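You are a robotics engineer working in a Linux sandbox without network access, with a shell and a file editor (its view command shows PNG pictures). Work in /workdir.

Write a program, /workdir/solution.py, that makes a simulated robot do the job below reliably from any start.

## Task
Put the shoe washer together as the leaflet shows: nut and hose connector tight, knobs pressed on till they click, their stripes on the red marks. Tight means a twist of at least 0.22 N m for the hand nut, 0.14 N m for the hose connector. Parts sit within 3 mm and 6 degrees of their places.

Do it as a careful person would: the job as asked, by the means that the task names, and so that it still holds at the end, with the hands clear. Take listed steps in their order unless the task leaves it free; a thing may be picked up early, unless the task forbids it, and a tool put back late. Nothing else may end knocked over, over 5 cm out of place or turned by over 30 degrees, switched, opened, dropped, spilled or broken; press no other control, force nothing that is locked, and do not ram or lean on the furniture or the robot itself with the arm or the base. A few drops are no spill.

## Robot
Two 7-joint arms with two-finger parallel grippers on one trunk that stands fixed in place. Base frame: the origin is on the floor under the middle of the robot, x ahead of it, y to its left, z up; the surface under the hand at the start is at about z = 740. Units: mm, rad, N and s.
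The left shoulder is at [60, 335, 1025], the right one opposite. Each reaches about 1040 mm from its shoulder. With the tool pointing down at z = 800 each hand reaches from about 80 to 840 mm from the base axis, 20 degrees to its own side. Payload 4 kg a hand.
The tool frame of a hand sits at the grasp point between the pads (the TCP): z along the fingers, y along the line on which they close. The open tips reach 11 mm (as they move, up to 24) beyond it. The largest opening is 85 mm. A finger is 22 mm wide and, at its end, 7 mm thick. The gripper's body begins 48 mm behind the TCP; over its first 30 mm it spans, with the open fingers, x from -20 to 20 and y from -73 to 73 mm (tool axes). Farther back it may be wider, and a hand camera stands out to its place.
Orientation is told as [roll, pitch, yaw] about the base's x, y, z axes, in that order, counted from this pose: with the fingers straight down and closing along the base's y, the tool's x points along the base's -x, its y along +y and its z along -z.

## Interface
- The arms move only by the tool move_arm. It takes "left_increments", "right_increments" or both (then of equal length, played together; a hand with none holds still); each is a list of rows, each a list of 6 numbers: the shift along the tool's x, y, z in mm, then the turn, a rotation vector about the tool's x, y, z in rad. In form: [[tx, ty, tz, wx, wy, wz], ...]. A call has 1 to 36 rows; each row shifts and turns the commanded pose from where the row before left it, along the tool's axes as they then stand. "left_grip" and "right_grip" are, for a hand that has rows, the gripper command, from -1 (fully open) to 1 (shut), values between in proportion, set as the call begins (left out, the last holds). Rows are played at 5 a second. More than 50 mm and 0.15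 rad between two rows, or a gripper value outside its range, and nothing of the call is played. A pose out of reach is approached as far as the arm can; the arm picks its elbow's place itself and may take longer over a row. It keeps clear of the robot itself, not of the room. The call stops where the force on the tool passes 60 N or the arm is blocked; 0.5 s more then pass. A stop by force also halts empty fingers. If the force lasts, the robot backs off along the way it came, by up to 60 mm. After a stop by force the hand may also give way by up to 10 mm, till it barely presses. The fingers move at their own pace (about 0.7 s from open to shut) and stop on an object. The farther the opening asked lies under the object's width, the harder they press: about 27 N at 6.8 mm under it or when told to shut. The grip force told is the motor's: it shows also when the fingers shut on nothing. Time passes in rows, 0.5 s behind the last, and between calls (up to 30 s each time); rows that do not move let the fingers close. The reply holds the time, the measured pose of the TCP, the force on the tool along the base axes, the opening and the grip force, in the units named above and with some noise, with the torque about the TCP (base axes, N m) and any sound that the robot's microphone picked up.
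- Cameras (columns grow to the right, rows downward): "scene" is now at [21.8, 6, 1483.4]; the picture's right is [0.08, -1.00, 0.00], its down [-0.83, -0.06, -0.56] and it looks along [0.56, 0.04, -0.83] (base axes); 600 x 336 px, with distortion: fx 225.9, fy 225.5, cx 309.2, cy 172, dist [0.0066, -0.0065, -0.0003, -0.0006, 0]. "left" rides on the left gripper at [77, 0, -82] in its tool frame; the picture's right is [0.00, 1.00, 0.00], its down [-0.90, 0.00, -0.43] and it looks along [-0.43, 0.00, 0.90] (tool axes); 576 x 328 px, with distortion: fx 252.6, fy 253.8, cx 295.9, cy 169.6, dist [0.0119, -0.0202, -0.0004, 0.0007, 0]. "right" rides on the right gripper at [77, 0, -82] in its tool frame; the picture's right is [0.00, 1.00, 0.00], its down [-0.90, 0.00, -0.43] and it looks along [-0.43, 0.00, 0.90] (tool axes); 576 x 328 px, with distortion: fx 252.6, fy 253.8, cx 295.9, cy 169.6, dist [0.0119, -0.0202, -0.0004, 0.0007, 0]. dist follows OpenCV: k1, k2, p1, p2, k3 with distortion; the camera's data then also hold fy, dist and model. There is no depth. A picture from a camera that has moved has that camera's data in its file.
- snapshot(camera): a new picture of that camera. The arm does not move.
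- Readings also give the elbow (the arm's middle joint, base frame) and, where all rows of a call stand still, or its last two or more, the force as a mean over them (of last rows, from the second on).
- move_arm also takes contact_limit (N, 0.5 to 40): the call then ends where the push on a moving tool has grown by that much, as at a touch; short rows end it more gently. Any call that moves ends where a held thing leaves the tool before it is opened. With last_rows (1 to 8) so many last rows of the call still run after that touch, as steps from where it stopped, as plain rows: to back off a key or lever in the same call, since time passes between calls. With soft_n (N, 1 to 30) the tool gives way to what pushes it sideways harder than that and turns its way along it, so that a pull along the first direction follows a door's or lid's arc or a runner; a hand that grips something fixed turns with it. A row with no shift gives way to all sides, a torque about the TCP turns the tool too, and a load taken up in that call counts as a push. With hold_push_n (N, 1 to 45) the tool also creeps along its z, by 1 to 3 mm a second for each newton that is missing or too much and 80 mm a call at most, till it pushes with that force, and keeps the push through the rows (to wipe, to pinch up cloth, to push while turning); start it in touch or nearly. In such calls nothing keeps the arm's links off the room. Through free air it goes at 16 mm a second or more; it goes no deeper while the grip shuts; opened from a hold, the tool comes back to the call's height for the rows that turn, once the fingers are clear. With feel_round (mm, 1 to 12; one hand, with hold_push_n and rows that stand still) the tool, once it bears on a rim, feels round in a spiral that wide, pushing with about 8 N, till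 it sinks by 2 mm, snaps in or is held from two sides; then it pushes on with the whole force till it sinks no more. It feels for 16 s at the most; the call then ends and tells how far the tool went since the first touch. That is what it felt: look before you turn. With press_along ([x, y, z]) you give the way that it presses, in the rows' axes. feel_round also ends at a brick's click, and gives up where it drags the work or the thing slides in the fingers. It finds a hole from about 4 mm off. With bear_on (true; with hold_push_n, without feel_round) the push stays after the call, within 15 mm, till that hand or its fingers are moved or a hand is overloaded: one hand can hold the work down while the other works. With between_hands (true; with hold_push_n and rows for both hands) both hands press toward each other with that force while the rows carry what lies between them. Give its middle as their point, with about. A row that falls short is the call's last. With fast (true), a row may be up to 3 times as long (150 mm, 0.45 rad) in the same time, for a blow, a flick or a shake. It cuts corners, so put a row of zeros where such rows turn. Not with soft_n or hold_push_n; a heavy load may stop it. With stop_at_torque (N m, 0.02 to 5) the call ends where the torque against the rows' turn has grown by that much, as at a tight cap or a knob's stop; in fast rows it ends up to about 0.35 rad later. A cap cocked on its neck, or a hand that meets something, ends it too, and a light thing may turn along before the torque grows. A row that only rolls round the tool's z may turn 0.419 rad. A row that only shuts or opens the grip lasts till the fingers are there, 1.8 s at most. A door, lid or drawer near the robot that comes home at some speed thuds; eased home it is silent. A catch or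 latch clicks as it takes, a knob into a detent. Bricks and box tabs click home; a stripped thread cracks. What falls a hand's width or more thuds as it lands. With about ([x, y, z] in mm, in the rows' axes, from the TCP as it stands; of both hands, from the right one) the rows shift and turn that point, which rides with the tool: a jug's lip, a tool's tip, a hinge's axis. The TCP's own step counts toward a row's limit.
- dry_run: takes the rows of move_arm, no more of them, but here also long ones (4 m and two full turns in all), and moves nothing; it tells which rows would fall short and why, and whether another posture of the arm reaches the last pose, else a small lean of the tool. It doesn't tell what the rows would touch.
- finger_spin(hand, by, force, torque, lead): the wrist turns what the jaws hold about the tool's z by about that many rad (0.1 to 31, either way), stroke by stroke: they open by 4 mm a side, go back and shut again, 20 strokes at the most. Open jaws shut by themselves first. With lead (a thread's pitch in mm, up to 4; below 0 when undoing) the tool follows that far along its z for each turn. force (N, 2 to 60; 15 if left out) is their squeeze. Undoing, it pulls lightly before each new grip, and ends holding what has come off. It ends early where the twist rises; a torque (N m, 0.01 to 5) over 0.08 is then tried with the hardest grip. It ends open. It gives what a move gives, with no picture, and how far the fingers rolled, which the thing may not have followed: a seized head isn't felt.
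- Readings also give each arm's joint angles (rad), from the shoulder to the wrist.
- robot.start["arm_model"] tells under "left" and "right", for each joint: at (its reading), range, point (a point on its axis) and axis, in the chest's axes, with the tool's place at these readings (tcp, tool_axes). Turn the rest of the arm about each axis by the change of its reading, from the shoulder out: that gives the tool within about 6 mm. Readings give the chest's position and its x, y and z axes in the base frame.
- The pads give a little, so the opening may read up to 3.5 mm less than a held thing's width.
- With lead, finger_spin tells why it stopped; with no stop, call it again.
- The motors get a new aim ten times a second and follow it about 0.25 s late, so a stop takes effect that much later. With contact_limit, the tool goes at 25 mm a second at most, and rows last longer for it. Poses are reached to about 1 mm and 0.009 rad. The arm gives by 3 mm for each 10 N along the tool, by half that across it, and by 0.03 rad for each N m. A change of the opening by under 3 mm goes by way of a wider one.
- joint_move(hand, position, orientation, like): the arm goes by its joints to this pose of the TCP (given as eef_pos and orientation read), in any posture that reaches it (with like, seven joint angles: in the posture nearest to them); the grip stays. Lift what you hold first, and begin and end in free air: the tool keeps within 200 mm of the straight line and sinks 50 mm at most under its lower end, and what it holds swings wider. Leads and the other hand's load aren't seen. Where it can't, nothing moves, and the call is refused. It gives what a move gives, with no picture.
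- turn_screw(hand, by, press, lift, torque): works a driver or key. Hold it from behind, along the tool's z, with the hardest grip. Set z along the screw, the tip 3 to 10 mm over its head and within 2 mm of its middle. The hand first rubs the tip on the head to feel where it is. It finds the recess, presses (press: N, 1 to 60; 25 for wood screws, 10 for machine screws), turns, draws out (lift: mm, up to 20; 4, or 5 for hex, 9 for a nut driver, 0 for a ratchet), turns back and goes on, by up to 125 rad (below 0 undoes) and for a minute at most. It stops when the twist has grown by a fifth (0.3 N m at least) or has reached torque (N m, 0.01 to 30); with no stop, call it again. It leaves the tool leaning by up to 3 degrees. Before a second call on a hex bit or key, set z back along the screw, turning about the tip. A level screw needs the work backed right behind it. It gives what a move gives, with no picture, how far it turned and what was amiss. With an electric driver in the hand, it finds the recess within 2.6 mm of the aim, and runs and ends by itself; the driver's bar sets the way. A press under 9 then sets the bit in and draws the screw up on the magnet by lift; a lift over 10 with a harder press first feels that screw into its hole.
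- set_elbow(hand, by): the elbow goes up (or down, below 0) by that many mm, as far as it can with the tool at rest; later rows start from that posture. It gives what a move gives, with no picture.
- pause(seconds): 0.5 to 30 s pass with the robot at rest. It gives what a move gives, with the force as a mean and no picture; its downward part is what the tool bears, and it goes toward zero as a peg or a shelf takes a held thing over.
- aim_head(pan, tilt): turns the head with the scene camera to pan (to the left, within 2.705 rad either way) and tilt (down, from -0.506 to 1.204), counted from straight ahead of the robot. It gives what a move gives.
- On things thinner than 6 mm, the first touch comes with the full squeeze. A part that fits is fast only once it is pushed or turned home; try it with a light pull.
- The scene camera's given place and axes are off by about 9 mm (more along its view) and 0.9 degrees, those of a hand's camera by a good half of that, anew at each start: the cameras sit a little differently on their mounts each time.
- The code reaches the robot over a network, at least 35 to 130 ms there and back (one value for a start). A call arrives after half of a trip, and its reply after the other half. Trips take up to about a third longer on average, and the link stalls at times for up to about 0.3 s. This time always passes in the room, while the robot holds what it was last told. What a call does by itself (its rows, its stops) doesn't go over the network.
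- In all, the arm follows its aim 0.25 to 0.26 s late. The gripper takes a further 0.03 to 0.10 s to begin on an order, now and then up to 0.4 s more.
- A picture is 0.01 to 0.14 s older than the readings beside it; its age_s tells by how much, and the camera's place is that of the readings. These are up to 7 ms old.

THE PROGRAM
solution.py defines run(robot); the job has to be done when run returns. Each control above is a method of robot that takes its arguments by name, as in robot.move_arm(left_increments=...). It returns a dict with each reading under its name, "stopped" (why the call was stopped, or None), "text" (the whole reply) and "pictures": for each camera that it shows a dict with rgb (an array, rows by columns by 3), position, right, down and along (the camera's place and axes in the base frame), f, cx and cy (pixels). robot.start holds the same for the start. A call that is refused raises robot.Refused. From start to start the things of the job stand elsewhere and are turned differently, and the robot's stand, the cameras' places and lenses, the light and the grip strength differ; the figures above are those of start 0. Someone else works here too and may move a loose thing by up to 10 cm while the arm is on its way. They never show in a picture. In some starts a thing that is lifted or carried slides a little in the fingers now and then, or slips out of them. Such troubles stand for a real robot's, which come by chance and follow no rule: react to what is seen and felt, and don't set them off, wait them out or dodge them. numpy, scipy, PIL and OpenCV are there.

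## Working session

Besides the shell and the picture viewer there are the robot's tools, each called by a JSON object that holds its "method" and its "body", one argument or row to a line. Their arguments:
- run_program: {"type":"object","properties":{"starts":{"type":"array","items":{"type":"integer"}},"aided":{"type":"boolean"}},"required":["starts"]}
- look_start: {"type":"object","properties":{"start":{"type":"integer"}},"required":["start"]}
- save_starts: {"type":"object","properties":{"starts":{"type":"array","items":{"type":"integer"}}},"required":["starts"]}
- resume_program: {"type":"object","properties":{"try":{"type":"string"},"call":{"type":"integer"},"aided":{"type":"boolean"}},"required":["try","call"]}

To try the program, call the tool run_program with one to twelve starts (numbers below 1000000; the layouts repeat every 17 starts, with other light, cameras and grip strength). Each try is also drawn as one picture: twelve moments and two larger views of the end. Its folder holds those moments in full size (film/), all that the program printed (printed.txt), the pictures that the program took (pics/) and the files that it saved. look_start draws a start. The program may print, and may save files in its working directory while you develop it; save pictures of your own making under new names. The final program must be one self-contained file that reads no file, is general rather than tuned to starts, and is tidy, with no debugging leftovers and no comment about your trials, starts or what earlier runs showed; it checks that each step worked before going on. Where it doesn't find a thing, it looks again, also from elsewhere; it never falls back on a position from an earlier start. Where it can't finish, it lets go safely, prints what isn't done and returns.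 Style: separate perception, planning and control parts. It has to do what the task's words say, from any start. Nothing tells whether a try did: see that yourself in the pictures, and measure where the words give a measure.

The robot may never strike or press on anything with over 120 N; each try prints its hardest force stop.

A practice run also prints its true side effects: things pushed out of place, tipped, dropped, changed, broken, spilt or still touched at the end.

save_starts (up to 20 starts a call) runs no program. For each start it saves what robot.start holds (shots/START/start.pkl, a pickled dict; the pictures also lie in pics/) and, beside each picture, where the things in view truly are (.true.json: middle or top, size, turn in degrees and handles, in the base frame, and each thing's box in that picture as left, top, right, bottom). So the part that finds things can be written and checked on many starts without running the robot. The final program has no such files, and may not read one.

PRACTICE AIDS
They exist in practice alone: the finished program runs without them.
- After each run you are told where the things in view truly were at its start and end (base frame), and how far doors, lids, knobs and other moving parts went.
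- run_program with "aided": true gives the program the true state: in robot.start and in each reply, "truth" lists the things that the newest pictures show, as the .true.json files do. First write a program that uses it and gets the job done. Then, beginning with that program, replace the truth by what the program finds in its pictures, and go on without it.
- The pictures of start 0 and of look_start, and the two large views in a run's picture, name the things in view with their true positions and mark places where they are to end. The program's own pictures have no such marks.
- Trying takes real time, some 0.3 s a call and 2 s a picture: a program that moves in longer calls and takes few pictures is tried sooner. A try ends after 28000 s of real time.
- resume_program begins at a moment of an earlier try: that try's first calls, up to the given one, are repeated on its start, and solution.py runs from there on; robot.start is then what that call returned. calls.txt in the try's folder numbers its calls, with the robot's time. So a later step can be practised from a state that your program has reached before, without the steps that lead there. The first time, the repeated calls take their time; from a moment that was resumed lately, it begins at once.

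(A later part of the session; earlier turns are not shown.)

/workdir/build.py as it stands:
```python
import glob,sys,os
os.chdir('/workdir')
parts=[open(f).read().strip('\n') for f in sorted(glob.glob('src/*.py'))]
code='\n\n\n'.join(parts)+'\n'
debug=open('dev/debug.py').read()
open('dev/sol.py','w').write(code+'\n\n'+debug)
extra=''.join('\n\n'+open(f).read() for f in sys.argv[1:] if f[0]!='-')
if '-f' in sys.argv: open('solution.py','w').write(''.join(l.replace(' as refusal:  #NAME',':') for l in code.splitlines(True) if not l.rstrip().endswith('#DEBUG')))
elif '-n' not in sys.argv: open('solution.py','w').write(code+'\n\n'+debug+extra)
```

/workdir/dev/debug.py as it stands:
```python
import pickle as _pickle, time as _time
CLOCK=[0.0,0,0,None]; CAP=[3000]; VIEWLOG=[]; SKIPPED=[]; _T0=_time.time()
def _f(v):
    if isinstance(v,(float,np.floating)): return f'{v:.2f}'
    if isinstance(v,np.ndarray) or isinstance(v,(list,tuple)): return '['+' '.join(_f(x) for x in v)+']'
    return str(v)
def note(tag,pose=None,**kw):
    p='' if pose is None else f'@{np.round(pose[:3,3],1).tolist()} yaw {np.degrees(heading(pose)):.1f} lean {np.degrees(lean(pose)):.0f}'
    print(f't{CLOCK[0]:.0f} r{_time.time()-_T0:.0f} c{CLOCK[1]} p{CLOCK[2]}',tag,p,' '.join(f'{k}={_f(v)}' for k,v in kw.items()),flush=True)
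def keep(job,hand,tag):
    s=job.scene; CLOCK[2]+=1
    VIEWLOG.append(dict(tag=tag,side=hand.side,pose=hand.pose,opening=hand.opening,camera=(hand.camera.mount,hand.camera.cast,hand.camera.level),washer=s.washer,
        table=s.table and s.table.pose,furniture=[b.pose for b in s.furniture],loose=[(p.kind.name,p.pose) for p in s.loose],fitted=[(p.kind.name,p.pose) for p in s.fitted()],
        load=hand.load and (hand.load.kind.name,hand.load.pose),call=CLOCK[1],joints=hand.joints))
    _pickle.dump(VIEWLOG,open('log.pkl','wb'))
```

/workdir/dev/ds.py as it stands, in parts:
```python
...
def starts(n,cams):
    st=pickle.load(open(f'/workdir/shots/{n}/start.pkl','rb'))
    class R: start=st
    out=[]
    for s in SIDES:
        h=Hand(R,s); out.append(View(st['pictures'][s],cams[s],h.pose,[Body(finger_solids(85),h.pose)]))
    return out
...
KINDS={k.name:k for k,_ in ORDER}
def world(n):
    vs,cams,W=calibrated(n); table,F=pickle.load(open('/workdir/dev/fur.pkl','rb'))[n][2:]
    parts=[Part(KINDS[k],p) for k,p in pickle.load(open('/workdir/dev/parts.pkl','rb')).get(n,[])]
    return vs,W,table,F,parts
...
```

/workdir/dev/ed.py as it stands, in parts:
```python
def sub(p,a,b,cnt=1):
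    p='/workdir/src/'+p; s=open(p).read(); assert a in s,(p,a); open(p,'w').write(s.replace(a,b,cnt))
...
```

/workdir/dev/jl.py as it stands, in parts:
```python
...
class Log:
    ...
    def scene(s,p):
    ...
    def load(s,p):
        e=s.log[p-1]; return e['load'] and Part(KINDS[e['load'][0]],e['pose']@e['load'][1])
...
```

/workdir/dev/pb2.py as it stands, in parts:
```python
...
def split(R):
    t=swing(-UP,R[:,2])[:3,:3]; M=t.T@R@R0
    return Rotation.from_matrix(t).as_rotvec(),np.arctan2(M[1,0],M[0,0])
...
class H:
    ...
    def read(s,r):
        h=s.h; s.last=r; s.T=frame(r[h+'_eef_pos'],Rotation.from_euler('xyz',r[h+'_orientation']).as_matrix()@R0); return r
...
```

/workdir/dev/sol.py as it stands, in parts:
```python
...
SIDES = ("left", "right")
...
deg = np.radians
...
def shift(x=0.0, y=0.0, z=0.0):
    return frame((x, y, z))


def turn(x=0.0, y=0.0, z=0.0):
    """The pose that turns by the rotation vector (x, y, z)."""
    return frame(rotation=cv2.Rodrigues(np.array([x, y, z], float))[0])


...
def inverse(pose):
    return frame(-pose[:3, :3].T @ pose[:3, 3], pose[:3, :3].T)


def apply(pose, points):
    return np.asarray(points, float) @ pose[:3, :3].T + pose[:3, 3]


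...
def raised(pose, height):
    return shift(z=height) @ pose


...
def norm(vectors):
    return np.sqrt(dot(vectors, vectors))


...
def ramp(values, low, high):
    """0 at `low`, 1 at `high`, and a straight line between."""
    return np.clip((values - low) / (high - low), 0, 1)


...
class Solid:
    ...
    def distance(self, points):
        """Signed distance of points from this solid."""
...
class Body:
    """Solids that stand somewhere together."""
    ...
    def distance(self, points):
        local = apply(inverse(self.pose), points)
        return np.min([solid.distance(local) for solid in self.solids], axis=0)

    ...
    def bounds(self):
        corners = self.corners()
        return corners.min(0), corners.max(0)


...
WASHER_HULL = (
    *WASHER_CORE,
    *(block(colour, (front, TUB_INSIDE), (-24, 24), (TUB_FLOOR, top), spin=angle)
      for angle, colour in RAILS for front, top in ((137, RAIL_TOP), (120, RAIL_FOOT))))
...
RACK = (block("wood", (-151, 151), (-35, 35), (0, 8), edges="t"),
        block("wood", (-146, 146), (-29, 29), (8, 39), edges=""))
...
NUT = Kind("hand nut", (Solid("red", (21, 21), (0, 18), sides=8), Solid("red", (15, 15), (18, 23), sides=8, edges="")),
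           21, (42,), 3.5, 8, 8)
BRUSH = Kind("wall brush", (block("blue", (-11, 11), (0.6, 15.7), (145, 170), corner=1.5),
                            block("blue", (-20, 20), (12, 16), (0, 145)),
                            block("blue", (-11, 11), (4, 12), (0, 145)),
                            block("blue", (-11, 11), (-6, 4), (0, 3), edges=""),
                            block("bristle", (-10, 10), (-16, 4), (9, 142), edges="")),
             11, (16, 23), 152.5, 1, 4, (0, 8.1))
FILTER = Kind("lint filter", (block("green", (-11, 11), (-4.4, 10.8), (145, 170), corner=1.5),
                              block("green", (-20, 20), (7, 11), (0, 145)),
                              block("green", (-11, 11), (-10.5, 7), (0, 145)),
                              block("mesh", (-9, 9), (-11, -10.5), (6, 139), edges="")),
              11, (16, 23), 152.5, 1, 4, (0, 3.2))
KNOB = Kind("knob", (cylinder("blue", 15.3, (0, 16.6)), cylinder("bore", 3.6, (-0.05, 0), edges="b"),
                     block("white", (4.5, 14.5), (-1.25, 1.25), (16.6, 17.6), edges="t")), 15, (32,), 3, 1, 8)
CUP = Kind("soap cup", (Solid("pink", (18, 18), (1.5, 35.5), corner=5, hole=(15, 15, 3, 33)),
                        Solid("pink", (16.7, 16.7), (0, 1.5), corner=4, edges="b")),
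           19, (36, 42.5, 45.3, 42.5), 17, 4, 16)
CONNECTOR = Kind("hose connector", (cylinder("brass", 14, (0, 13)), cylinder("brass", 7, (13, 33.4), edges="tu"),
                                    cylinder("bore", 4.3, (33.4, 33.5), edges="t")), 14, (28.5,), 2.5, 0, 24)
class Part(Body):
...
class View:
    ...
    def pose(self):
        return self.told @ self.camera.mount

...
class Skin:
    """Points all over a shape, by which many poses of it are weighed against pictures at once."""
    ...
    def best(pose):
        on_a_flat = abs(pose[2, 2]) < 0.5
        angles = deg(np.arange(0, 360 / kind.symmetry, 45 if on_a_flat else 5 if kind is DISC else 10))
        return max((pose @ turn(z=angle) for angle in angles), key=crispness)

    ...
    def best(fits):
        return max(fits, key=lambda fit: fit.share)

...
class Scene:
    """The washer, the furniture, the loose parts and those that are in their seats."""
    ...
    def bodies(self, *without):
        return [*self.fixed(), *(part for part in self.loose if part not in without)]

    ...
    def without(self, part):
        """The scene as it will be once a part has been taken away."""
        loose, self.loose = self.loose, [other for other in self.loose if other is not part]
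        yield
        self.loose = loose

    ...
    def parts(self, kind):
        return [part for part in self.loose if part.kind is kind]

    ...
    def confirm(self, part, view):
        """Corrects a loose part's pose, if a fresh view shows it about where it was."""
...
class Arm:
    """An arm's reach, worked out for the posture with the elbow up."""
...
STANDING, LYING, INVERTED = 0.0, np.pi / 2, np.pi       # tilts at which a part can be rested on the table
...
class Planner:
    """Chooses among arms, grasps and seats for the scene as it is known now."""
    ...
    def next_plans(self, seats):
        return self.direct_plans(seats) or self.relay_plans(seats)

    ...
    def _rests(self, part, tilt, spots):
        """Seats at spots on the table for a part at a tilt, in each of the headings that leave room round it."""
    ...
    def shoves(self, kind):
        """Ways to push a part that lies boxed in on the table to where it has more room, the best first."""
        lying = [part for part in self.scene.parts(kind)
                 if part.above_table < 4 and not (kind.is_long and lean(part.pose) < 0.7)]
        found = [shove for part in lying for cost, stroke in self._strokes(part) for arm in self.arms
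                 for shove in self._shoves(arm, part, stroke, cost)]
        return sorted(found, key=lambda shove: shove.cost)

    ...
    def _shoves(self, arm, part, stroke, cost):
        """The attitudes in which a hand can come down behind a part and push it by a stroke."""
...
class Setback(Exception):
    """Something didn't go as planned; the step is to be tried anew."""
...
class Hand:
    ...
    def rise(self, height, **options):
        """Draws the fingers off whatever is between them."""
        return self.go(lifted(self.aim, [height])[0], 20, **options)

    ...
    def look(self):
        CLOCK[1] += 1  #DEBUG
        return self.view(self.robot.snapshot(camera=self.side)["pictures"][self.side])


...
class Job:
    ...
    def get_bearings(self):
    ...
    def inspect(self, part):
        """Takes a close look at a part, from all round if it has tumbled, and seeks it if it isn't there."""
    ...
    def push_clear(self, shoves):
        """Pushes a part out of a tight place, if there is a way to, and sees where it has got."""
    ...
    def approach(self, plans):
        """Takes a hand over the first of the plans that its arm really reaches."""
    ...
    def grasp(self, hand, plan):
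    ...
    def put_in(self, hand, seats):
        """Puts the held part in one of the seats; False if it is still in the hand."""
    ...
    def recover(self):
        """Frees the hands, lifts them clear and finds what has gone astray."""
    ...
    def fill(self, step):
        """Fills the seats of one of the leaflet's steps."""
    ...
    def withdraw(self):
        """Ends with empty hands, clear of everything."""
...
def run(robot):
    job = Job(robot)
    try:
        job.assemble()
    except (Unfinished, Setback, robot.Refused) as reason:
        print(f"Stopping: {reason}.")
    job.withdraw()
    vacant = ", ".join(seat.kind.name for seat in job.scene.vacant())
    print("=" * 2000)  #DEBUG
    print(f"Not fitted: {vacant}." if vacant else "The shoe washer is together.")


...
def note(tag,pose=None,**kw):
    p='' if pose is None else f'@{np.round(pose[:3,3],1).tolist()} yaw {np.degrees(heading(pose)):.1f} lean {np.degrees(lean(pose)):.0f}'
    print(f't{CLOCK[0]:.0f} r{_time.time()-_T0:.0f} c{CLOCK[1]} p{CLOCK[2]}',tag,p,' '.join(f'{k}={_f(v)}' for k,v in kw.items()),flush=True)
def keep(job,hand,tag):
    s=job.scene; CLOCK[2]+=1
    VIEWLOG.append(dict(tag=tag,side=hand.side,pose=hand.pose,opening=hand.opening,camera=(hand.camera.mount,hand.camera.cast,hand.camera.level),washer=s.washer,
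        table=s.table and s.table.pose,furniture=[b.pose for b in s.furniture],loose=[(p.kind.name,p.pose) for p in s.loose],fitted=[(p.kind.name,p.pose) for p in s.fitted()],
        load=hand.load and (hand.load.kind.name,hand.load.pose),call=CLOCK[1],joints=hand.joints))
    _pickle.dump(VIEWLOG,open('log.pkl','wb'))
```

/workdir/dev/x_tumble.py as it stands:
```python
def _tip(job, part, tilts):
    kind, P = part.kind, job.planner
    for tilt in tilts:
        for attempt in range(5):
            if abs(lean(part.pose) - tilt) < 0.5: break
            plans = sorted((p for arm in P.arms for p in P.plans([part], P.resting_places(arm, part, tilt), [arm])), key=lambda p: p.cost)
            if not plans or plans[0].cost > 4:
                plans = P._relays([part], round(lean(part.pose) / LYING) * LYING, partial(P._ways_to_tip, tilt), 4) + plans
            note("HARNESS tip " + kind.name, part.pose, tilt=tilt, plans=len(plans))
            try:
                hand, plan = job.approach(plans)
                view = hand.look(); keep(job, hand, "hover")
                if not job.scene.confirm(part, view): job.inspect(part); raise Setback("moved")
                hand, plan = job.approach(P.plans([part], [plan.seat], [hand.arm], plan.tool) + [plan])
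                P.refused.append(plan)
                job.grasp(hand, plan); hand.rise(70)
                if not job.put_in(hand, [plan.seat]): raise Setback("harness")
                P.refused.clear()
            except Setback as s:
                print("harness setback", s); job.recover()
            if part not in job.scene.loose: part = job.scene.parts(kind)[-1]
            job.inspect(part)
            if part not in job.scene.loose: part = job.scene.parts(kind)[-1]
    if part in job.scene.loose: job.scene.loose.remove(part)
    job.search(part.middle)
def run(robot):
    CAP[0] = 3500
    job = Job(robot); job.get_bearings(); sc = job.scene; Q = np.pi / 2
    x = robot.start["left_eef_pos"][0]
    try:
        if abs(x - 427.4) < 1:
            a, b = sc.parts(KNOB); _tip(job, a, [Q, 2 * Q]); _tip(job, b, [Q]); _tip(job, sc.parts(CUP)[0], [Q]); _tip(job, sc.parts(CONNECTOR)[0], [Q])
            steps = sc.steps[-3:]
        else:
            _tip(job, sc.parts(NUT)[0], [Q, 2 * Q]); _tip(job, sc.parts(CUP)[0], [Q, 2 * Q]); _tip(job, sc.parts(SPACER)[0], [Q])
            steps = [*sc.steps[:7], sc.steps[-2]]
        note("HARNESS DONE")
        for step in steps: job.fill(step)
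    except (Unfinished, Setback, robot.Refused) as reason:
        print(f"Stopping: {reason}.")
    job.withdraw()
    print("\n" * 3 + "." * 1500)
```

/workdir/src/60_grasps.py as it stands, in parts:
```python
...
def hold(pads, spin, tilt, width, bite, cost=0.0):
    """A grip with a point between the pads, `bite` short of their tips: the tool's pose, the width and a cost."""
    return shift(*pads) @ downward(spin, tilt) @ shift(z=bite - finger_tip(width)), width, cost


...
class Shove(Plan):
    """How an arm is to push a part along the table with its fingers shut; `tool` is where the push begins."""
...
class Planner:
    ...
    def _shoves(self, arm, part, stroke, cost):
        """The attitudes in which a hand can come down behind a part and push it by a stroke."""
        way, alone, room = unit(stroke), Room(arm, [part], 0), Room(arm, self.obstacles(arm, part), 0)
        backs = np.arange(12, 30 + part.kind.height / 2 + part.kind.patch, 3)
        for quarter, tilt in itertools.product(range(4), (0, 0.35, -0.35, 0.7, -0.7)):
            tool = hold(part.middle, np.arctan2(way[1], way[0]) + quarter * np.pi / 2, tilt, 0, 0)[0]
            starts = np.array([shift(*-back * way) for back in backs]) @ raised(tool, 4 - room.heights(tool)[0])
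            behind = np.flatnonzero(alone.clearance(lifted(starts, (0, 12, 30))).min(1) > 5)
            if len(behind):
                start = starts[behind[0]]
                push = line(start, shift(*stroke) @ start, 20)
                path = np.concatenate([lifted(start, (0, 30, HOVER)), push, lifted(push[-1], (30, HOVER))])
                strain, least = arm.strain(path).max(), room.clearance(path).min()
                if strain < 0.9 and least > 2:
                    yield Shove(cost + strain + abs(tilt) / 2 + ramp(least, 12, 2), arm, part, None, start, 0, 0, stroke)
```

```bash
cd /workdir/dev; export OMP_NUM_THREADS=1 OPENBLAS_NUM_THREADS=1; cat > p3.py <<'E'
from ds import *
import sys,time
rng=np.random.default_rng(int(sys.argv[1])); N=int(sys.argv[2]); names=sys.argv[3].split(',')
for it in range(N):
    n=int(rng.integers(17)); vs,W,table,F,parts=world(n); st=pickle.load(open(f'/workdir/shots/{n}/start.pkl','rb'))
    sc=Scene(W); sc.table,sc.furniture,sc.loose=table,F,parts; arms=[Arm(s,st) for s in SIDES]; P=Planner(sc,arms)
    kind=[k for nm,k in KINDS.items() if names[it%len(names)] in nm][0]
    tilt=deg(90 if kind.is_long else rng.choice([0,90,180]) if kind.tumbles else 0)
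    if kind is CONNECTOR and tilt>0: tilt=deg(108)
    step=[s for s in sc.steps if s[0].kind is kind][-1]
    for s in sc.steps[:sc.steps.index(step)]:
        for seat in s:
            sc.filled[seat]=seat.pose
            if sc.parts(seat.kind): sc.loose.remove(sc.parts(seat.kind)[0])
    if not sc.parts(kind): continue
    origin=sc.parts(kind)[rng.integers(len(sc.parts(kind)))].middle
    for p in sc.parts(kind): sc.loose.remove(p)
    for k in range(2000):
        c=origin+rng.uniform(0,1)*((W@step[0].pose)[:3,3]-origin)+rng.normal(0,50,3)
        A=turn(z=rng.uniform(0,6.3))@turn(y=tilt)@turn(z=rng.integers(4)*np.pi/2 if kind in (CUP,NUT) or kind.is_long else rng.uniform(0,6.3))@shift(z=-kind.height/2); A=raised(A,-Part(kind,A).bounds[0][2])
        part=Part(kind,shift(c[0],c[1],740)@A); pts=apply(part.pose,Skin(part.solids).points)
        ds=[b.distance(pts).min() for b in sc.bodies()]; d=min(ds)
        if 0<d<8: break
    who=sc.bodies()[int(np.argmin(ds))]; sc.loose.append(part); res=[]; t=time.time(); start=apply(inverse(W),part.middle)[:2].round()
    for k in range(3):
        pl=P.next_plans(step[:1] if not kind.is_long else step[:2])
        if pl: res.append('plan'); break
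        S=P.shoves(kind)
        if not S: res.append('NONE'); break
        res.append(f'shove{norm(S[0].stroke):.0f}'); part.pose=shift(*S[0].stroke)@part.pose
    print(n,kind.name,round(np.degrees(tilt)),start,who.solids[0].colour,res,round(time.time()-t),flush=True)
E
(timeout 400 python3 p3.py 1 60 brush,knob,filter,cup > /tmp/a1 2>&1 &) ; timeout 400 python3 p3.py 2 60 nut,connector,spacer,orange > /tmp/a2 2>&1; sleep 2; cat /tmp/a1 /tmp/a2 | grep -v "\['plan'\]"; cat /tmp/a1 /tmp/a2 | wc -l
```

```text
16 knob 0 [236. 133.] casing ['NONE'] 6
6 lint filter 90 [ 22. 471.] wood ['shove165', 'plan'] 8
1 soap cup 0 [250.  39.] casing ['NONE'] 7
10 knob 90 [183. 149.] casing ['shove45', 'NONE'] 11
1 soap cup 0 [246. -81.] casing ['NONE'] 7
14 knob 180 [ 138. -130.] casing ['NONE'] 6
7 knob 0 [241.  62.] casing ['NONE'] 6
13 hand nut 0 [200. 311.] print ['NONE'] 4
8 hand nut 90 [136. 122.] casing ['NONE'] 3
5 hand nut 180 [244.  40.] casing ['NONE'] 7
2 hose connector 108 [249. -77.] casing ['NONE'] 6
3 hose connector 108 [   9. -357.] wood ['shove105', 'plan'] 10
11 spacer 90 [ 146. -115.] casing ['NONE'] 4
10 hose connector 108 [-178.  -33.] casing ['shove135', 'plan'] 6
2 hose connector 108 [ 239. -126.] casing ['NONE'] 8
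6 hand nut 180 [-33. 181.] casing ['shove75', 'plan'] 15
14 hose connector 108 [ 140. -143.] casing ['NONE'] 6
11 hand nut 0 [ 88. 250.] blue ['shove30', 'NONE'] 11
7 hand nut 90 [161. 142.] casing ['NONE'] 6
13 hand nut 90 [ 21. 173.] casing ['NONE'] 5
8 spacer 0 [ 35. 220.] blue ['NONE'] 5
11 hand nut 90 [134. 124.] casing ['NONE'] 4
103
```

```bash
cd /workdir/dev; export OMP_NUM_THREADS=1 OPENBLAS_NUM_THREADS=1; python3 - <<'E'
from ed import *
sub('60_grasps.py','''        for quarter, tilt in itertools.product(range(4), (0, 0.35, -0.35, 0.7, -0.7)):
            tool = hold(part.middle, np.arctan2(way[1], way[0]) + quarter * np.pi / 2, tilt, 0, 0)[0]
''','''        for spin, tilt in itertools.product(np.arange(8) * np.pi / 4, (0, 0.35, -0.35, 0.7, -0.7, 1, -1)):
            tool = hold(part.middle, np.arctan2(way[1], way[0]) + spin, tilt, 0, 0)[0]
''')
sub('60_grasps.py','''yield Shove(cost + strain + abs(tilt) / 2 + ramp(least, 12, 2), arm, part, None, start, 0, 0, stroke)''','''extra = strain + abs(tilt) / 2 + abs(np.sin(2 * spin)) + ramp(least, 12, 2)
                    yield Shove(cost + extra, arm, part, None, start, 0, 0, stroke)''')
E
cd ..; python3 build.py -n; cd dev
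(timeout 500 python3 p3.py 1 60 brush,knob,filter,cup > /tmp/a1 2>&1 &) ; timeout 500 python3 p3.py 2 60 nut,connector,spacer,orange > /tmp/a2 2>&1; sleep 2; cat /tmp/a1 /tmp/a2 | grep -v "\['plan'\]"; cat /tmp/a1 /tmp/a2 | wc -l
```

```text
16 knob 0 [236. 133.] casing ['NONE'] 28
6 lint filter 90 [ 22. 471.] wood ['shove165', 'plan'] 26
1 soap cup 0 [250.  39.] casing ['NONE'] 16
10 knob 90 [183. 149.] casing ['shove45', 'NONE'] 27
1 soap cup 0 [246. -81.] casing ['NONE'] 17
14 knob 180 [ 138. -130.] casing ['NONE'] 14
7 knob 0 [241.  62.] casing ['NONE'] 16
16 lint filter 90 [ 191. -161.] pink ['NONE'] 20
1 knob 90 [  47. -165.] casing ['shove165', 'NONE'] 21
ilter 90 [ 189. -152.] casing ['NONE'] 11
16 knob 0 [142. 115.] casing ['NONE'] 5
14 soap cup 180 [242.  -5.] casing ['NONE'] 13
13 hand nut 0 [200. 311.] print ['NONE'] 14
8 hand nut 90 [136. 122.] casing ['NONE'] 10
5 hand nut 180 [244.  40.] casing ['NONE'] 25
2 hose connector 108 [249. -77.] casing ['shove135', 'plan'] 32
3 hose connector 108 [   9. -357.] wood ['shove105', 'plan'] 17
11 spacer 90 [ 146. -115.] casing ['NONE'] 8
10 hose connector 108 [-178.  -33.] casing ['shove135', 'plan'] 11
2 hose connector 108 [ 239. -126.] casing ['shove105', 'plan'] 25
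6 hand nut 180 [-33. 181.] casing ['shove75', 'plan'] 25
14 hose connector 108 [ 140. -143.] casing ['shove75', 'plan'] 21
11 hand nut 0 [ 88. 250.] blue ['shove30', 'shove15', 'plan'] 30
7 hand nut 90 [161. 142.] casing ['shove30', 'NONE'] 23
13 hand nut 90 [ 21. 173.] casing ['NONE'] 12
8 spacer 0 [ 35. 220.] blue ['NONE'] 11
11 hand nut 90 [134. 124.] casing ['NONE'] 8
120
```

```bash
cd /workdir/dev; cat > x_shove.py <<'E'
def _move(job, part, seats_of):
    P = job.planner; kind = part.kind
    for attempt in range(4):
        plans = sorted((p for arm in P.arms for p in P.plans([part], seats_of(arm), [arm])), key=lambda p: p.cost)
        note("HARNESS move " + kind.name, part.pose, plans=len(plans))
        try:
            hand, plan = job.approach(plans)
            view = hand.look(); keep(job, hand, "hover")
            if not job.scene.confirm(part, view): job.inspect(part); raise Setback("moved")
            hand, plan = job.approach(P.plans([part], [plan.seat], [hand.arm], plan.tool) + [plan])
            P.refused.append(plan)
            job.grasp(hand, plan); hand.rise(70)
            if not job.put_in(hand, [plan.seat]): raise Setback("harness")
            P.refused.clear()
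            part = job.scene.parts(kind)[-1]; job.inspect(part)
            return part if part in job.scene.loose else job.scene.parts(kind)[-1]
        except Setback as s:
            print("harness setback", s); job.recover()
        if part not in job.scene.loose: part = job.scene.parts(kind)[-1]
    return part
def _ram(job, part, body):
    P = job.planner
    for _ in range(3):
        skin = apply(part.pose, Skin(part.solids).points); best = []
        if body.distance(skin).min() < 4: break
        for a in np.arange(32) * np.pi / 16:
            way = apply(turn(z=a), (1, 0, 0)); L = np.arange(0, 250, 1.0)
            d = body.distance(skin + L[:, None, None] * way).min(1)
            if (d < 0).any(): best.append((L[np.argmax(d < 0)] + 6, a, way))
        for L, a, way in sorted(best, key=lambda b: b[0])[:6]:
            S = sorted((s for arm in P.arms for s in P._shoves(arm, part, L * way, 0)), key=lambda s: s.cost)
            if S: break
        note("HARNESS ram", part.pose, L=L, n=len(S))
        try: job.push_clear(S)
        except Setback as s: print("harness setback", s); job.recover()
        if part not in job.scene.loose: part = job.scene.parts(part.kind)[-1]
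    return part
def _only(job, part, step):
    sc = job.scene
    for other in sc.parts(part.kind):
        if other is not part: sc.loose.remove(other); sc.furniture.append(other)
    sc.steps[sc.steps.index(step)] = step[:1] if not part.kind.is_long else step[:1]
    job.fill(step[:1])
def run(robot):
    CAP[0] = 2200
    job = Job(robot); job.get_bearings(); sc = job.scene; P = job.planner
    mode = int(abs(robot.start["left_eef_pos"][0]) * 10) % 2
    washer = Body(WASHER_HULL, sc.washer)
    try:
        for kind in ((CONNECTOR, FILTER), (KNOB, BRUSH))[mode]:
            step = [s for s in sc.steps if s[0].kind is kind][0]
            part = sc.parts(kind)[0]
            if kind.is_long:
                racks = [b for b in sc.furniture if b.solids is RACK]
                rack = min(racks, key=lambda b: norm(b.pose[:3, 3] - part.middle))
                def seats_of(arm):
                    with sc.without(part):
                        spots = [apply(rack.pose, (x, y, 0)) for x in (-50, 0, 50) for y in (-95, -120, 95, 120)]
                        spots = [s for s in spots if sc.table.distance(s + (-60, 0, 0)) < 1]
                        S = P._rests(part, LYING, spots)
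                    return [s for s in S if abs((sc.washer @ s.pose)[:3, 2] @ rack.pose[:3, 0]) > 0.9]
                part = _move(job, part, seats_of); part = _ram(job, part, rack)
            else:
                def seats_of(arm):
                    with sc.without(part):
                        spots = [apply(sc.washer, (r * np.cos(a), r * np.sin(a), 0)) for r in (235, 260) for a in np.radians([90, 110, 130, -90, -110, -130])]
                        return P._rests(part, LYING if kind is CONNECTOR else STANDING, spots)
                part = _move(job, part, seats_of); part = _ram(job, part, washer)
            note("HARNESS READY", part.pose)
            job.push_clear(P.shoves(kind))
            if part not in sc.loose: part = sc.parts(kind)[-1]
            _only(job, part, step)
    except (Unfinished, Setback, robot.Refused) as reason:
        print(f"Stopping: {reason}.")
    job.withdraw()
    print("\n" * 3 + "." * 1500)
E
cd ..; python3 build.py dev/x_shove.py; for s in 216 217 218 219 224 225; do python3 - <<E
import re,glob
f=glob.glob('/workdir/runs/02[36]_start$s/calls.txt')[0]
print($s, open(f).read()[:300].replace('\n',' | '))
E
done; python3 - <<'E'
import pickle,glob
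for n in range(17):
    st=pickle.load(open(f'/workdir/shots/{n}/start.pkl','rb')); print(n,int(abs(st['left_eef_pos'][0])*10)%2,end='; ')
E
```

```text
216 1 4.7 s move_arm | 2 4.8 s dry_run | 3 10.4 s move_arm | 4 14.0 s move_arm | 5 14.1 s dry_run | 6 19.7 s move_arm | 7 19.9 s dry_run | 8 27.6 s move_arm | 9 29.4 s move_arm | 10 29.5 s snapshot | 11 29.7 s dry_run | 12 36.9 s move_arm | 13 37.0 s snapshot | 14 37.2 s dry_run | 15 44.0 s move_arm | 16 44.1 s snapshot | 17 44.8 s dr
217 1 4.3 s move_arm | 2 4.4 s dry_run | 3 10.4 s move_arm | 4 14.2 s move_arm | 5 14.3 s dry_run | 6 20.7 s move_arm | 7 20.8 s dry_run | 8 28.6 s move_arm | 9 30.4 s move_arm | 10 30.5 s snapshot | 11 30.6 s dry_run | 12 37.4 s move_arm | 13 37.5 s snapshot | 14 37.6 s dry_run | 15 42.4 s move_arm | 16 42.5 s snapshot | 17 43.5 s dr
218 1 4.3 s move_arm | 2 4.4 s dry_run | 3 10.4 s move_arm | 4 13.9 s move_arm | 5 14.0 s dry_run | 6 20.4 s move_arm | 7 20.5 s dry_run | 8 27.3 s move_arm | 9 27.4 s snapshot | 10 27.5 s dry_run | 11 34.7 s move_arm | 12 34.7 s snapshot | 13 34.9 s dry_run | 14 38.9 s move_arm | 15 38.9 s snapshot | 16 39.6 s dry_run | 17 42.2 s mov
219 1 4.3 s move_arm | 2 4.4 s dry_run | 3 11.6 s move_arm | 4 15.2 s move_arm | 5 15.3 s dry_run | 6 21.1 s move_arm | 7 21.2 s dry_run | 8 28.6 s move_arm | 9 28.7 s snapshot | 10 28.8 s dry_run | 11 35.6 s move_arm | 12 35.7 s snapshot | 13 35.9 s dry_run | 14 40.2 s move_arm | 15 40.3 s snapshot | 16 41.0 s dry_run | 17 43.6 s mov
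224 1 4.3 s move_arm | 2 4.4 s dry_run | 3 10.4 s move_arm | 4 14.2 s move_arm | 5 14.2 s dry_run | 6 20.2 s move_arm | 7 20.4 s dry_run | 8 28.2 s move_arm | 9 30.4 s move_arm | 10 30.4 s snapshot | 11 30.6 s dry_run | 12 37.6 s move_arm | 13 37.8 s snapshot | 14 38.0 s dry_run | 15 42.7 s move_arm | 16 42.8 s snapshot | 17 43.5 s dr
225 1 4.3 s move_arm | 2 4.4 s dry_run | 3 9.7 s move_arm | 4 13.3 s move_arm | 5 13.4 s dry_run | 6 19.8 s move_arm | 7 20.0 s dry_run | 8 26.8 s move_arm | 9 26.8 s snapshot | 10 27.0 s dry_run | 11 33.8 s move_arm | 12 33.9 s snapshot | 13 34.1 s dry_run | 14 38.0 s move_arm | 15 38.1 s snapshot | 16 39.0 s dry_run | 17 41.6 s move
0 0; 1 1; 2 0; 3 0; 4 1; 5 1; 6 0; 7 0; 8 0; 9 1; 10 0; 11 0; 12 1; 13 0; 14 0; 15 1; 16 1; 
```

{"method": "run_program", "body": {
  "starts": [3,1,7]
}}

```text
start 3: the program crashed; ended at 136 s after 79 calls; force stops 0; side effects: none; picture: runs/027_start3/film.png
truly, at the start (base frame, mm): shoe washer middle [570.0, -56.0, 863.0], turned -92.0 degrees; wall brush middle [433.0, 490.0, 825.0], turned 4.0 degrees; wall brush middle [585.0, 432.0, 825.0], turned 13.0 degrees; lint filter middle [494.0, 434.0, 825.0], turned -80.0 degrees; wall brush middle [780.0, 385.0, 788.0], turned 38.0 degrees; wall brush middle [453.0, -382.0, 825.0], turned 102.0 degrees; wall brush middle [640.0, -527.0, 825.0], turned 68.0 degrees; lint filter middle [642.0, -391.0, 825.0], turned 58.0 degrees; wall brush middle [632.0, -287.0, 825.0], turned -85.0 degrees; wash disc middle [454.0, 203.0, 755.0], turned -94.0 degrees; black brush ring middle [552.0, -293.0, 755.0], turned -92.0 degrees; spindle spacer middle [843.0, 77.0, 748.0], turned -74.0 degrees; orange brush ring middle [767.0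, -316.0, 755.0], turned 47.0 degrees; spindle spacer middle [579.0, 219.0, 748.0], turned -139.0 degrees; yellow brush ring middle [424.0, -297.0, 755.0], turned -92.0 degrees; soap cup middle [789.0, -418.0, 758.0], turned -26.0 degrees
truly, at the end (base frame, mm): shoe washer middle [570.0, -56.0, 863.0], turned -92.0 degrees; wall brush middle [433.0, 490.0, 825.0], turned 4.0 degrees; wall brush middle [585.0, 432.0, 825.0], turned 13.0 degrees; lint filter middle [494.0, 434.0, 825.0], turned -80.0 degrees; wall brush middle [780.0, 385.0, 788.0], turned 38.0 degrees; wall brush middle [453.0, -382.0, 825.0], turned 102.0 degrees; wall brush middle [640.0, -527.0, 825.0], turned 68.0 degrees; lint filter middle [642.0, -391.0, 825.0], turned 58.0 degrees; wall brush middle [632.0, -287.0, 825.0], turned -85.0 degrees; wash disc middle [454.0, 203.0, 755.0], turned -94.0 degrees; black brush ring middle [552.0, -293.0, 755.0], turned -92.0 degrees; orange brush ring middle [767.0, -316.0, 755.0], turned 47.0 degrees; spindle spacer middle [579.0, 219.0, 748.0], turned -139.0 degrees; yellow brush ring middle [424.0, -297.0, 755.0], turned -92.0 degrees; soap cup middle [789.0, -418.0, 758.0], turned -26.0 degrees; hand nut middle [701.0, 242.0, 751.0], turned 51.0 degrees
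ush @[452.7, -382.5, 740.0] yaw 101.5 lean 0 m=[0.83 2.00 0.79]
t136 r116 c81 p23 found lint filter @[494.2, 434.1, 740.0] yaw -79.4 lean 0 m=[0.87 4.49 0.81]
t136 r116 c81 p23 found lint filter @[642.1, -390.6, 740.0] yaw 58.5 lean 0 m=[0.89 3.31 0.79]
t136 r117 c81 p23 found black brush ring @[552.0, -292.3, 740.0] yaw -92.5 lean 0 m=[0.85 3.34 0.97]
t136 r118 c81 p23 found orange brush ring @[766.9, -315.6, 740.0] yaw -131.2 lean 0 m=[0.88 4.48 1.00]
t136 r118 c81 p23 found yellow brush ring @[423.7, -296.6, 740.0] yaw -3.7 lean 0 m=[0.83 3.93 0.96]
t136 r119 c81 p23 found wash disc @[454.3, 204.1, 740.0] yaw 175.8 lean 0 m=[0.90 4.49 0.99]
t136 r120 c81 p23 found hand nut @[701.5, 242.5, 740.0] yaw 98.7 lean 0 m=[0.68 6.27 0.88]
t136 r122 c81 p23 found soap cup @[789.2, -417.5, 740.0] yaw 64.5 lean 0 m=[0.81 3.83 1.00]
t136 r123 c81 p23 found hose connector @[457.8, -528.6, 740.0] yaw -137.7 lean 0 m=[0.80 4.00 0.96]
t136 r126 c81 p23 found knob @[639.6, 169.4, 740.1] yaw -27.6 lean 0 m=[0.80 6.00 0.90]
t136 r126 c81 p23 found knob @[380.7, -388.3, 740.0] yaw 0.7 lean 0 m=[0.82 2.11 0.82]
t136 r127 c81 p23 found spacer @[579.2, 219.8, 740.0] yaw -115.7 lean 0 m=[0.77 7.00 1.00]
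t136 r127 c81 p23 found spacer @[842.7, 78.0, 740.0] yaw 80.6 lean 0 m=[0.73 6.09 0.98]
t136 r128 c81 p23 HARNESS move hose connector @[457.8, -528.6, 740.0] yaw -137.7 lean 0 plans=0
harness setback no way leads to the part
t136 r129 c81 p23 HARNESS move hose connector @[457.8, -528.6, 740.0] yaw -137.7 lean 0 plans=0
harness setback no way leads to the part
t136 r129 c81 p23 HARNESS move hose connector @[457.8, -528.6, 740.0] yaw -137.7 lean 0 plans=0
harness setback no way leads to the part
t136 r130 c81 p23 HARNESS move hose connector @[457.8, -528.6, 740.0] yaw -137.7 lean 0 plans=0
harness setback no way leads to the part
Traceback (most recent call last):
  File "solution.py", line 2904, in run
    part = _move(job, part, seats_of); part = _ram(job, part, washer)
                                              ~~~~^^^^^^^^^^^^^^^^^^^
  File "solution.py", line 2869, in _ram
    note("HARNESS ram", part.pose, L=L, n=len(S))
                                              ^
UnboundLocalError: cannot access local variable 'S' where it is not associated with a value

start 1: the program ran to its end; ended at 806 s after 342 calls; force stops 0; side effects: none; picture: runs/027_start1/film.png
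truly, at the start (base frame, mm): shoe washer middle [465.0, 13.0, 863.0], turned -87.0 degrees; wall brush middle [424.0, 521.0, 825.0], turned 51.0 degrees; wall brush middle [676.0, 422.0, 825.0], turned -35.0 degrees; lint filter middle [622.0, 351.0, 825.0], turned 118.0 degrees; wall brush middle [536.0, 415.0, 835.0], turned -90.0 degrees; wall brush middle [482.0, -349.0, 825.0], turned -79.0 degrees; wall brush middle [419.0, -416.0, 835.0], turned -125.0 degrees; lint filter middle [774.0, -263.0, 825.0], turned 13.0 degrees; wall brush middle [636.0, -308.0, 756.0], turned -16.0 degrees; wash disc middle [345.0, 289.0, 755.0], turned 88.0 degrees; black brush ring middle [440.0, -230.0, 755.0], turned -101.0 degrees; spindle spacer middle [583.0, 252.0, 748.0], turned 153.0 degrees; orange brush ring middle [569.0, -258.0, 755.0], turned -94.0 degrees; spindle spacer middle [456.0, 263.0, 748.0], turned -77.0 degrees; yellow brush ring middle [314.0, -264.0, 755.0], turned -87.0 degrees; soap cup middle [702.0, -188.0, 758.0], turned 177.0 degrees
truly, at the end (base frame, mm): shoe washer middle [463.0, 24.0, 863.0], turned -90.0 degrees; wall brush middle [424.0, 521.0, 825.0], turned 51.0 degrees; wall brush middle [676.0, 422.0, 825.0], turned -35.0 degrees; lint filter middle [622.0, 351.0, 825.0], turned 118.0 degrees; wall brush middle [561.0, 24.0, 910.0], turned -90.0 degrees; wall brush middle [482.0, -349.0, 825.0], turned -79.0 degrees; wall brush middle [419.0, -416.0, 835.0], turned -125.0 degrees; lint filter middle [774.0, -263.0, 825.0], turned 13.0 degrees; wall brush middle [655.0, -368.0, 756.0], turned -15.0 degrees; wash disc middle [345.0, 289.0, 755.0], turned 88.0 degrees; black brush ring middle [440.0, -230.0, 755.0], turned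 -101.0 degrees; spindle spacer middle [583.0, 252.0, 748.0], turned 153.0 degrees; orange brush ring middle [569.0, -258.0, 755.0], turned -94.0 degrees; spindle spacer middle [456.0, 263.0, 748.0], turned -77.0 degrees; yellow brush ring middle [314.0, -264.0, 755.0], turned -87.0 degrees; soap cup middle [702.0, -188.0, 758.0], turned 177.0 degrees
.37] M=[-0.02 -0.02 -0.02] off=[-1.79 -8.05 134.09 -0.10 0.12 -12.13]
t783 r712 c332 p57 laid  out=2.00 push=[1.19 -0.64 -0.08] F=[-0.58 -1.13 -0.29] M=[-0.22 0.12 0.00]
t785 r713 c333 p57 lower  to=123.20 at=122.10 touched=False F=[-0.14 -0.97 -0.92] M=[-0.14 0.07 0.03] off=[-0.13 1.11 122.10 -0.22 -0.00 -0.07]
t787 r715 c334 p57 lower  to=99.20 at=98.48 touched=False F=[0.18 -0.35 -0.60] M=[-0.06 -0.03 0.02] off=[-0.55 0.34 98.48 0.01 0.16 -0.03]
t792 r721 c335 p57 lower  to=-3 at=3.08 touched=True F=[0.60 -0.40 0.00] M=[0.07 -0.03 -0.01] off=[0.83 1.07 3.08 -0.05 -0.11 0.02]
t793 r722 c336 p57 lower  to=-8 at=3.08 touched=True F=[0.10 -0.50 0.70] M=[0.03 -0.04 0.01] off=[0.63 1.07 3.08 -0.05 -0.11 0.02]
t795 r725 c338 p57 pull  held=True F=[-0.20 0.80 0.00] off=[0.81 1.15 6.18] start=[0.00 0.00]
t800 r731 c342 p58 washer  share=0.95 moved=[0.10 0.19 0.03] doubt=[0.09 0.11 0.04]
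t800 r731 c342 p58 seated wall brush  share=0.91 overlap=0.82 views=0.60 error=[-0.64 0.55 0.19 0.03]



............................................................................................................................................................................................................................................................................................................................................................................................................................................................................................................................................................................................................................................................................................................................................................................................................................................................................................................................................................................................................................................................................................................................................................................................................................................................................................................................................................................................................................................................................................................................................................

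start 7: the program ran to its end; ended at 543 s after 260 calls; force stops 0; side effects: none; picture: runs/027_start7/film.png
truly, at the start (base frame, mm): shoe washer middle [399.0, -14.0, 863.0], turned -89.0 degrees; wall brush middle [600.0, 437.0, 825.0], turned 124.0 degrees; wall brush middle [480.0, 247.0, 825.0], turned 61.0 degrees; lint filter middle [591.0, 369.0, 825.0], turned -66.0 degrees; wall brush middle [497.0, 513.0, 825.0], turned -164.0 degrees; wall brush middle [236.0, -474.0, 825.0], turned 26.0 degrees; wall brush middle [436.0, -566.0, 756.0], turned 177.0 degrees; lint filter middle [686.0, -294.0, 825.0], turned -33.0 degrees; wall brush middle [506.0, -473.0, 825.0], turned 2.0 degrees; wash disc middle [356.0, 265.0, 755.0], turned -96.0 degrees; black brush ring middle [399.0, -247.0, 755.0], turned -91.0 degrees; spindle spacer middle [583.0, 252.0, 748.0], turned -57.0 degrees; orange brush ring middle [539.0, -262.0, 755.0], turned -72.0 degrees; spindle spacer middle [699.0, 141.0, 748.0], turned 139.0 degrees; yellow brush ring middle [275.0, -251.0, 755.0], turned 88.0 degrees; soap cup middle [274.0, -340.0, 758.0], turned -66.0 degrees
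truly, at the end (base frame, mm): shoe washer middle [399.0, -14.0, 863.0], turned -89.0 degrees; wall brush middle [600.0, 437.0, 825.0], turned 124.0 degrees; wall brush middle [480.0, 247.0, 825.0], turned 61.0 degrees; lint filter middle [365.0, 120.0, 910.0], turned 1.0 degrees; wall brush middle [497.0, 513.0, 825.0], turned -164.0 degrees; wall brush middle [236.0, -474.0, 825.0], turned 26.0 degrees; wall brush middle [436.0, -566.0, 756.0], turned 177.0 degrees; lint filter middle [686.0, -294.0, 825.0], turned -33.0 degrees; wall brush middle [506.0, -473.0, 825.0], turned 2.0 degrees; wash disc middle [356.0, 265.0, 755.0], turned -96.0 degrees; black brush ring middle [399.0, -247.0, 755.0], turned -91.0 degrees; spindle spacer middle [583.0, 252.0, 748.0], turned -57.0 degrees; orange brush ring middle [539.0, -262.0, 755.0], turned -72.0 degrees; spindle spacer middle [699.0, 141.0, 748.0], turned 139.0 degrees; yellow brush ring middle [275.0, -251.0, 755.0], turned 88.0 degrees; soap cup middle [274.0, -340.0, 758.0], turned -66.0 degrees
are=0.95 moved=[0.05 -0.32 0.01] doubt=[0.08 0.08 0.04]
t514 r454 c249 p44 lower  to=134.20 at=133.79 touched=False F=[0.24 -0.48 -0.46] M=[0.02 0.00 0.00] off=[0.58 -7.86 133.79 -0.06 -0.11 -11.69]
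t516 r457 c250 p44 laid  out=2.00 push=[1.50 -1.60 0.53] F=[1.53 -1.54 1.50] M=[-0.28 -0.27 -0.03]
t518 r458 c251 p44 lower  to=123.20 at=123.30 touched=False F=[1.40 -1.24 -0.27] M=[-0.19 -0.18 -0.08] off=[0.59 0.16 123.30 -0.28 -0.29 0.11]
t520 r460 c252 p44 lower  to=99.20 at=99.89 touched=False F=[0.71 -0.37 -0.09] M=[-0.07 -0.08 0.01] off=[0.45 0.36 99.89 -0.05 -0.12 0.11]
t525 r465 c253 p44 lower  to=-3 at=1.58 touched=True F=[-0.10 -0.40 1.80] M=[-0.02 0.00 -0.01] off=[0.64 0.22 1.58 0.06 -0.12 0.11]
t528 r468 c255 p44 pull  held=True F=[-0.78 1.01 0.40] off=[0.39 0.20 3.78] start=[0.00 0.00]
t533 r475 c259 p45 washer  share=0.94 moved=[-0.14 -0.78 0.04] doubt=[0.08 0.09 0.04]
t533 r475 c259 p45 seated lint filter  share=0.88 overlap=0.71 views=0.60 error=[0.37 -0.37 0.45 -0.77]



............................................................................................................................................................................................................................................................................................................................................................................................................................................................................................................................................................................................................................................................................................................................................................................................................................................................................................................................................................................................................................................................................................................................................................................................................................................................................................................................................................................................................................................................................................................................................................
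```

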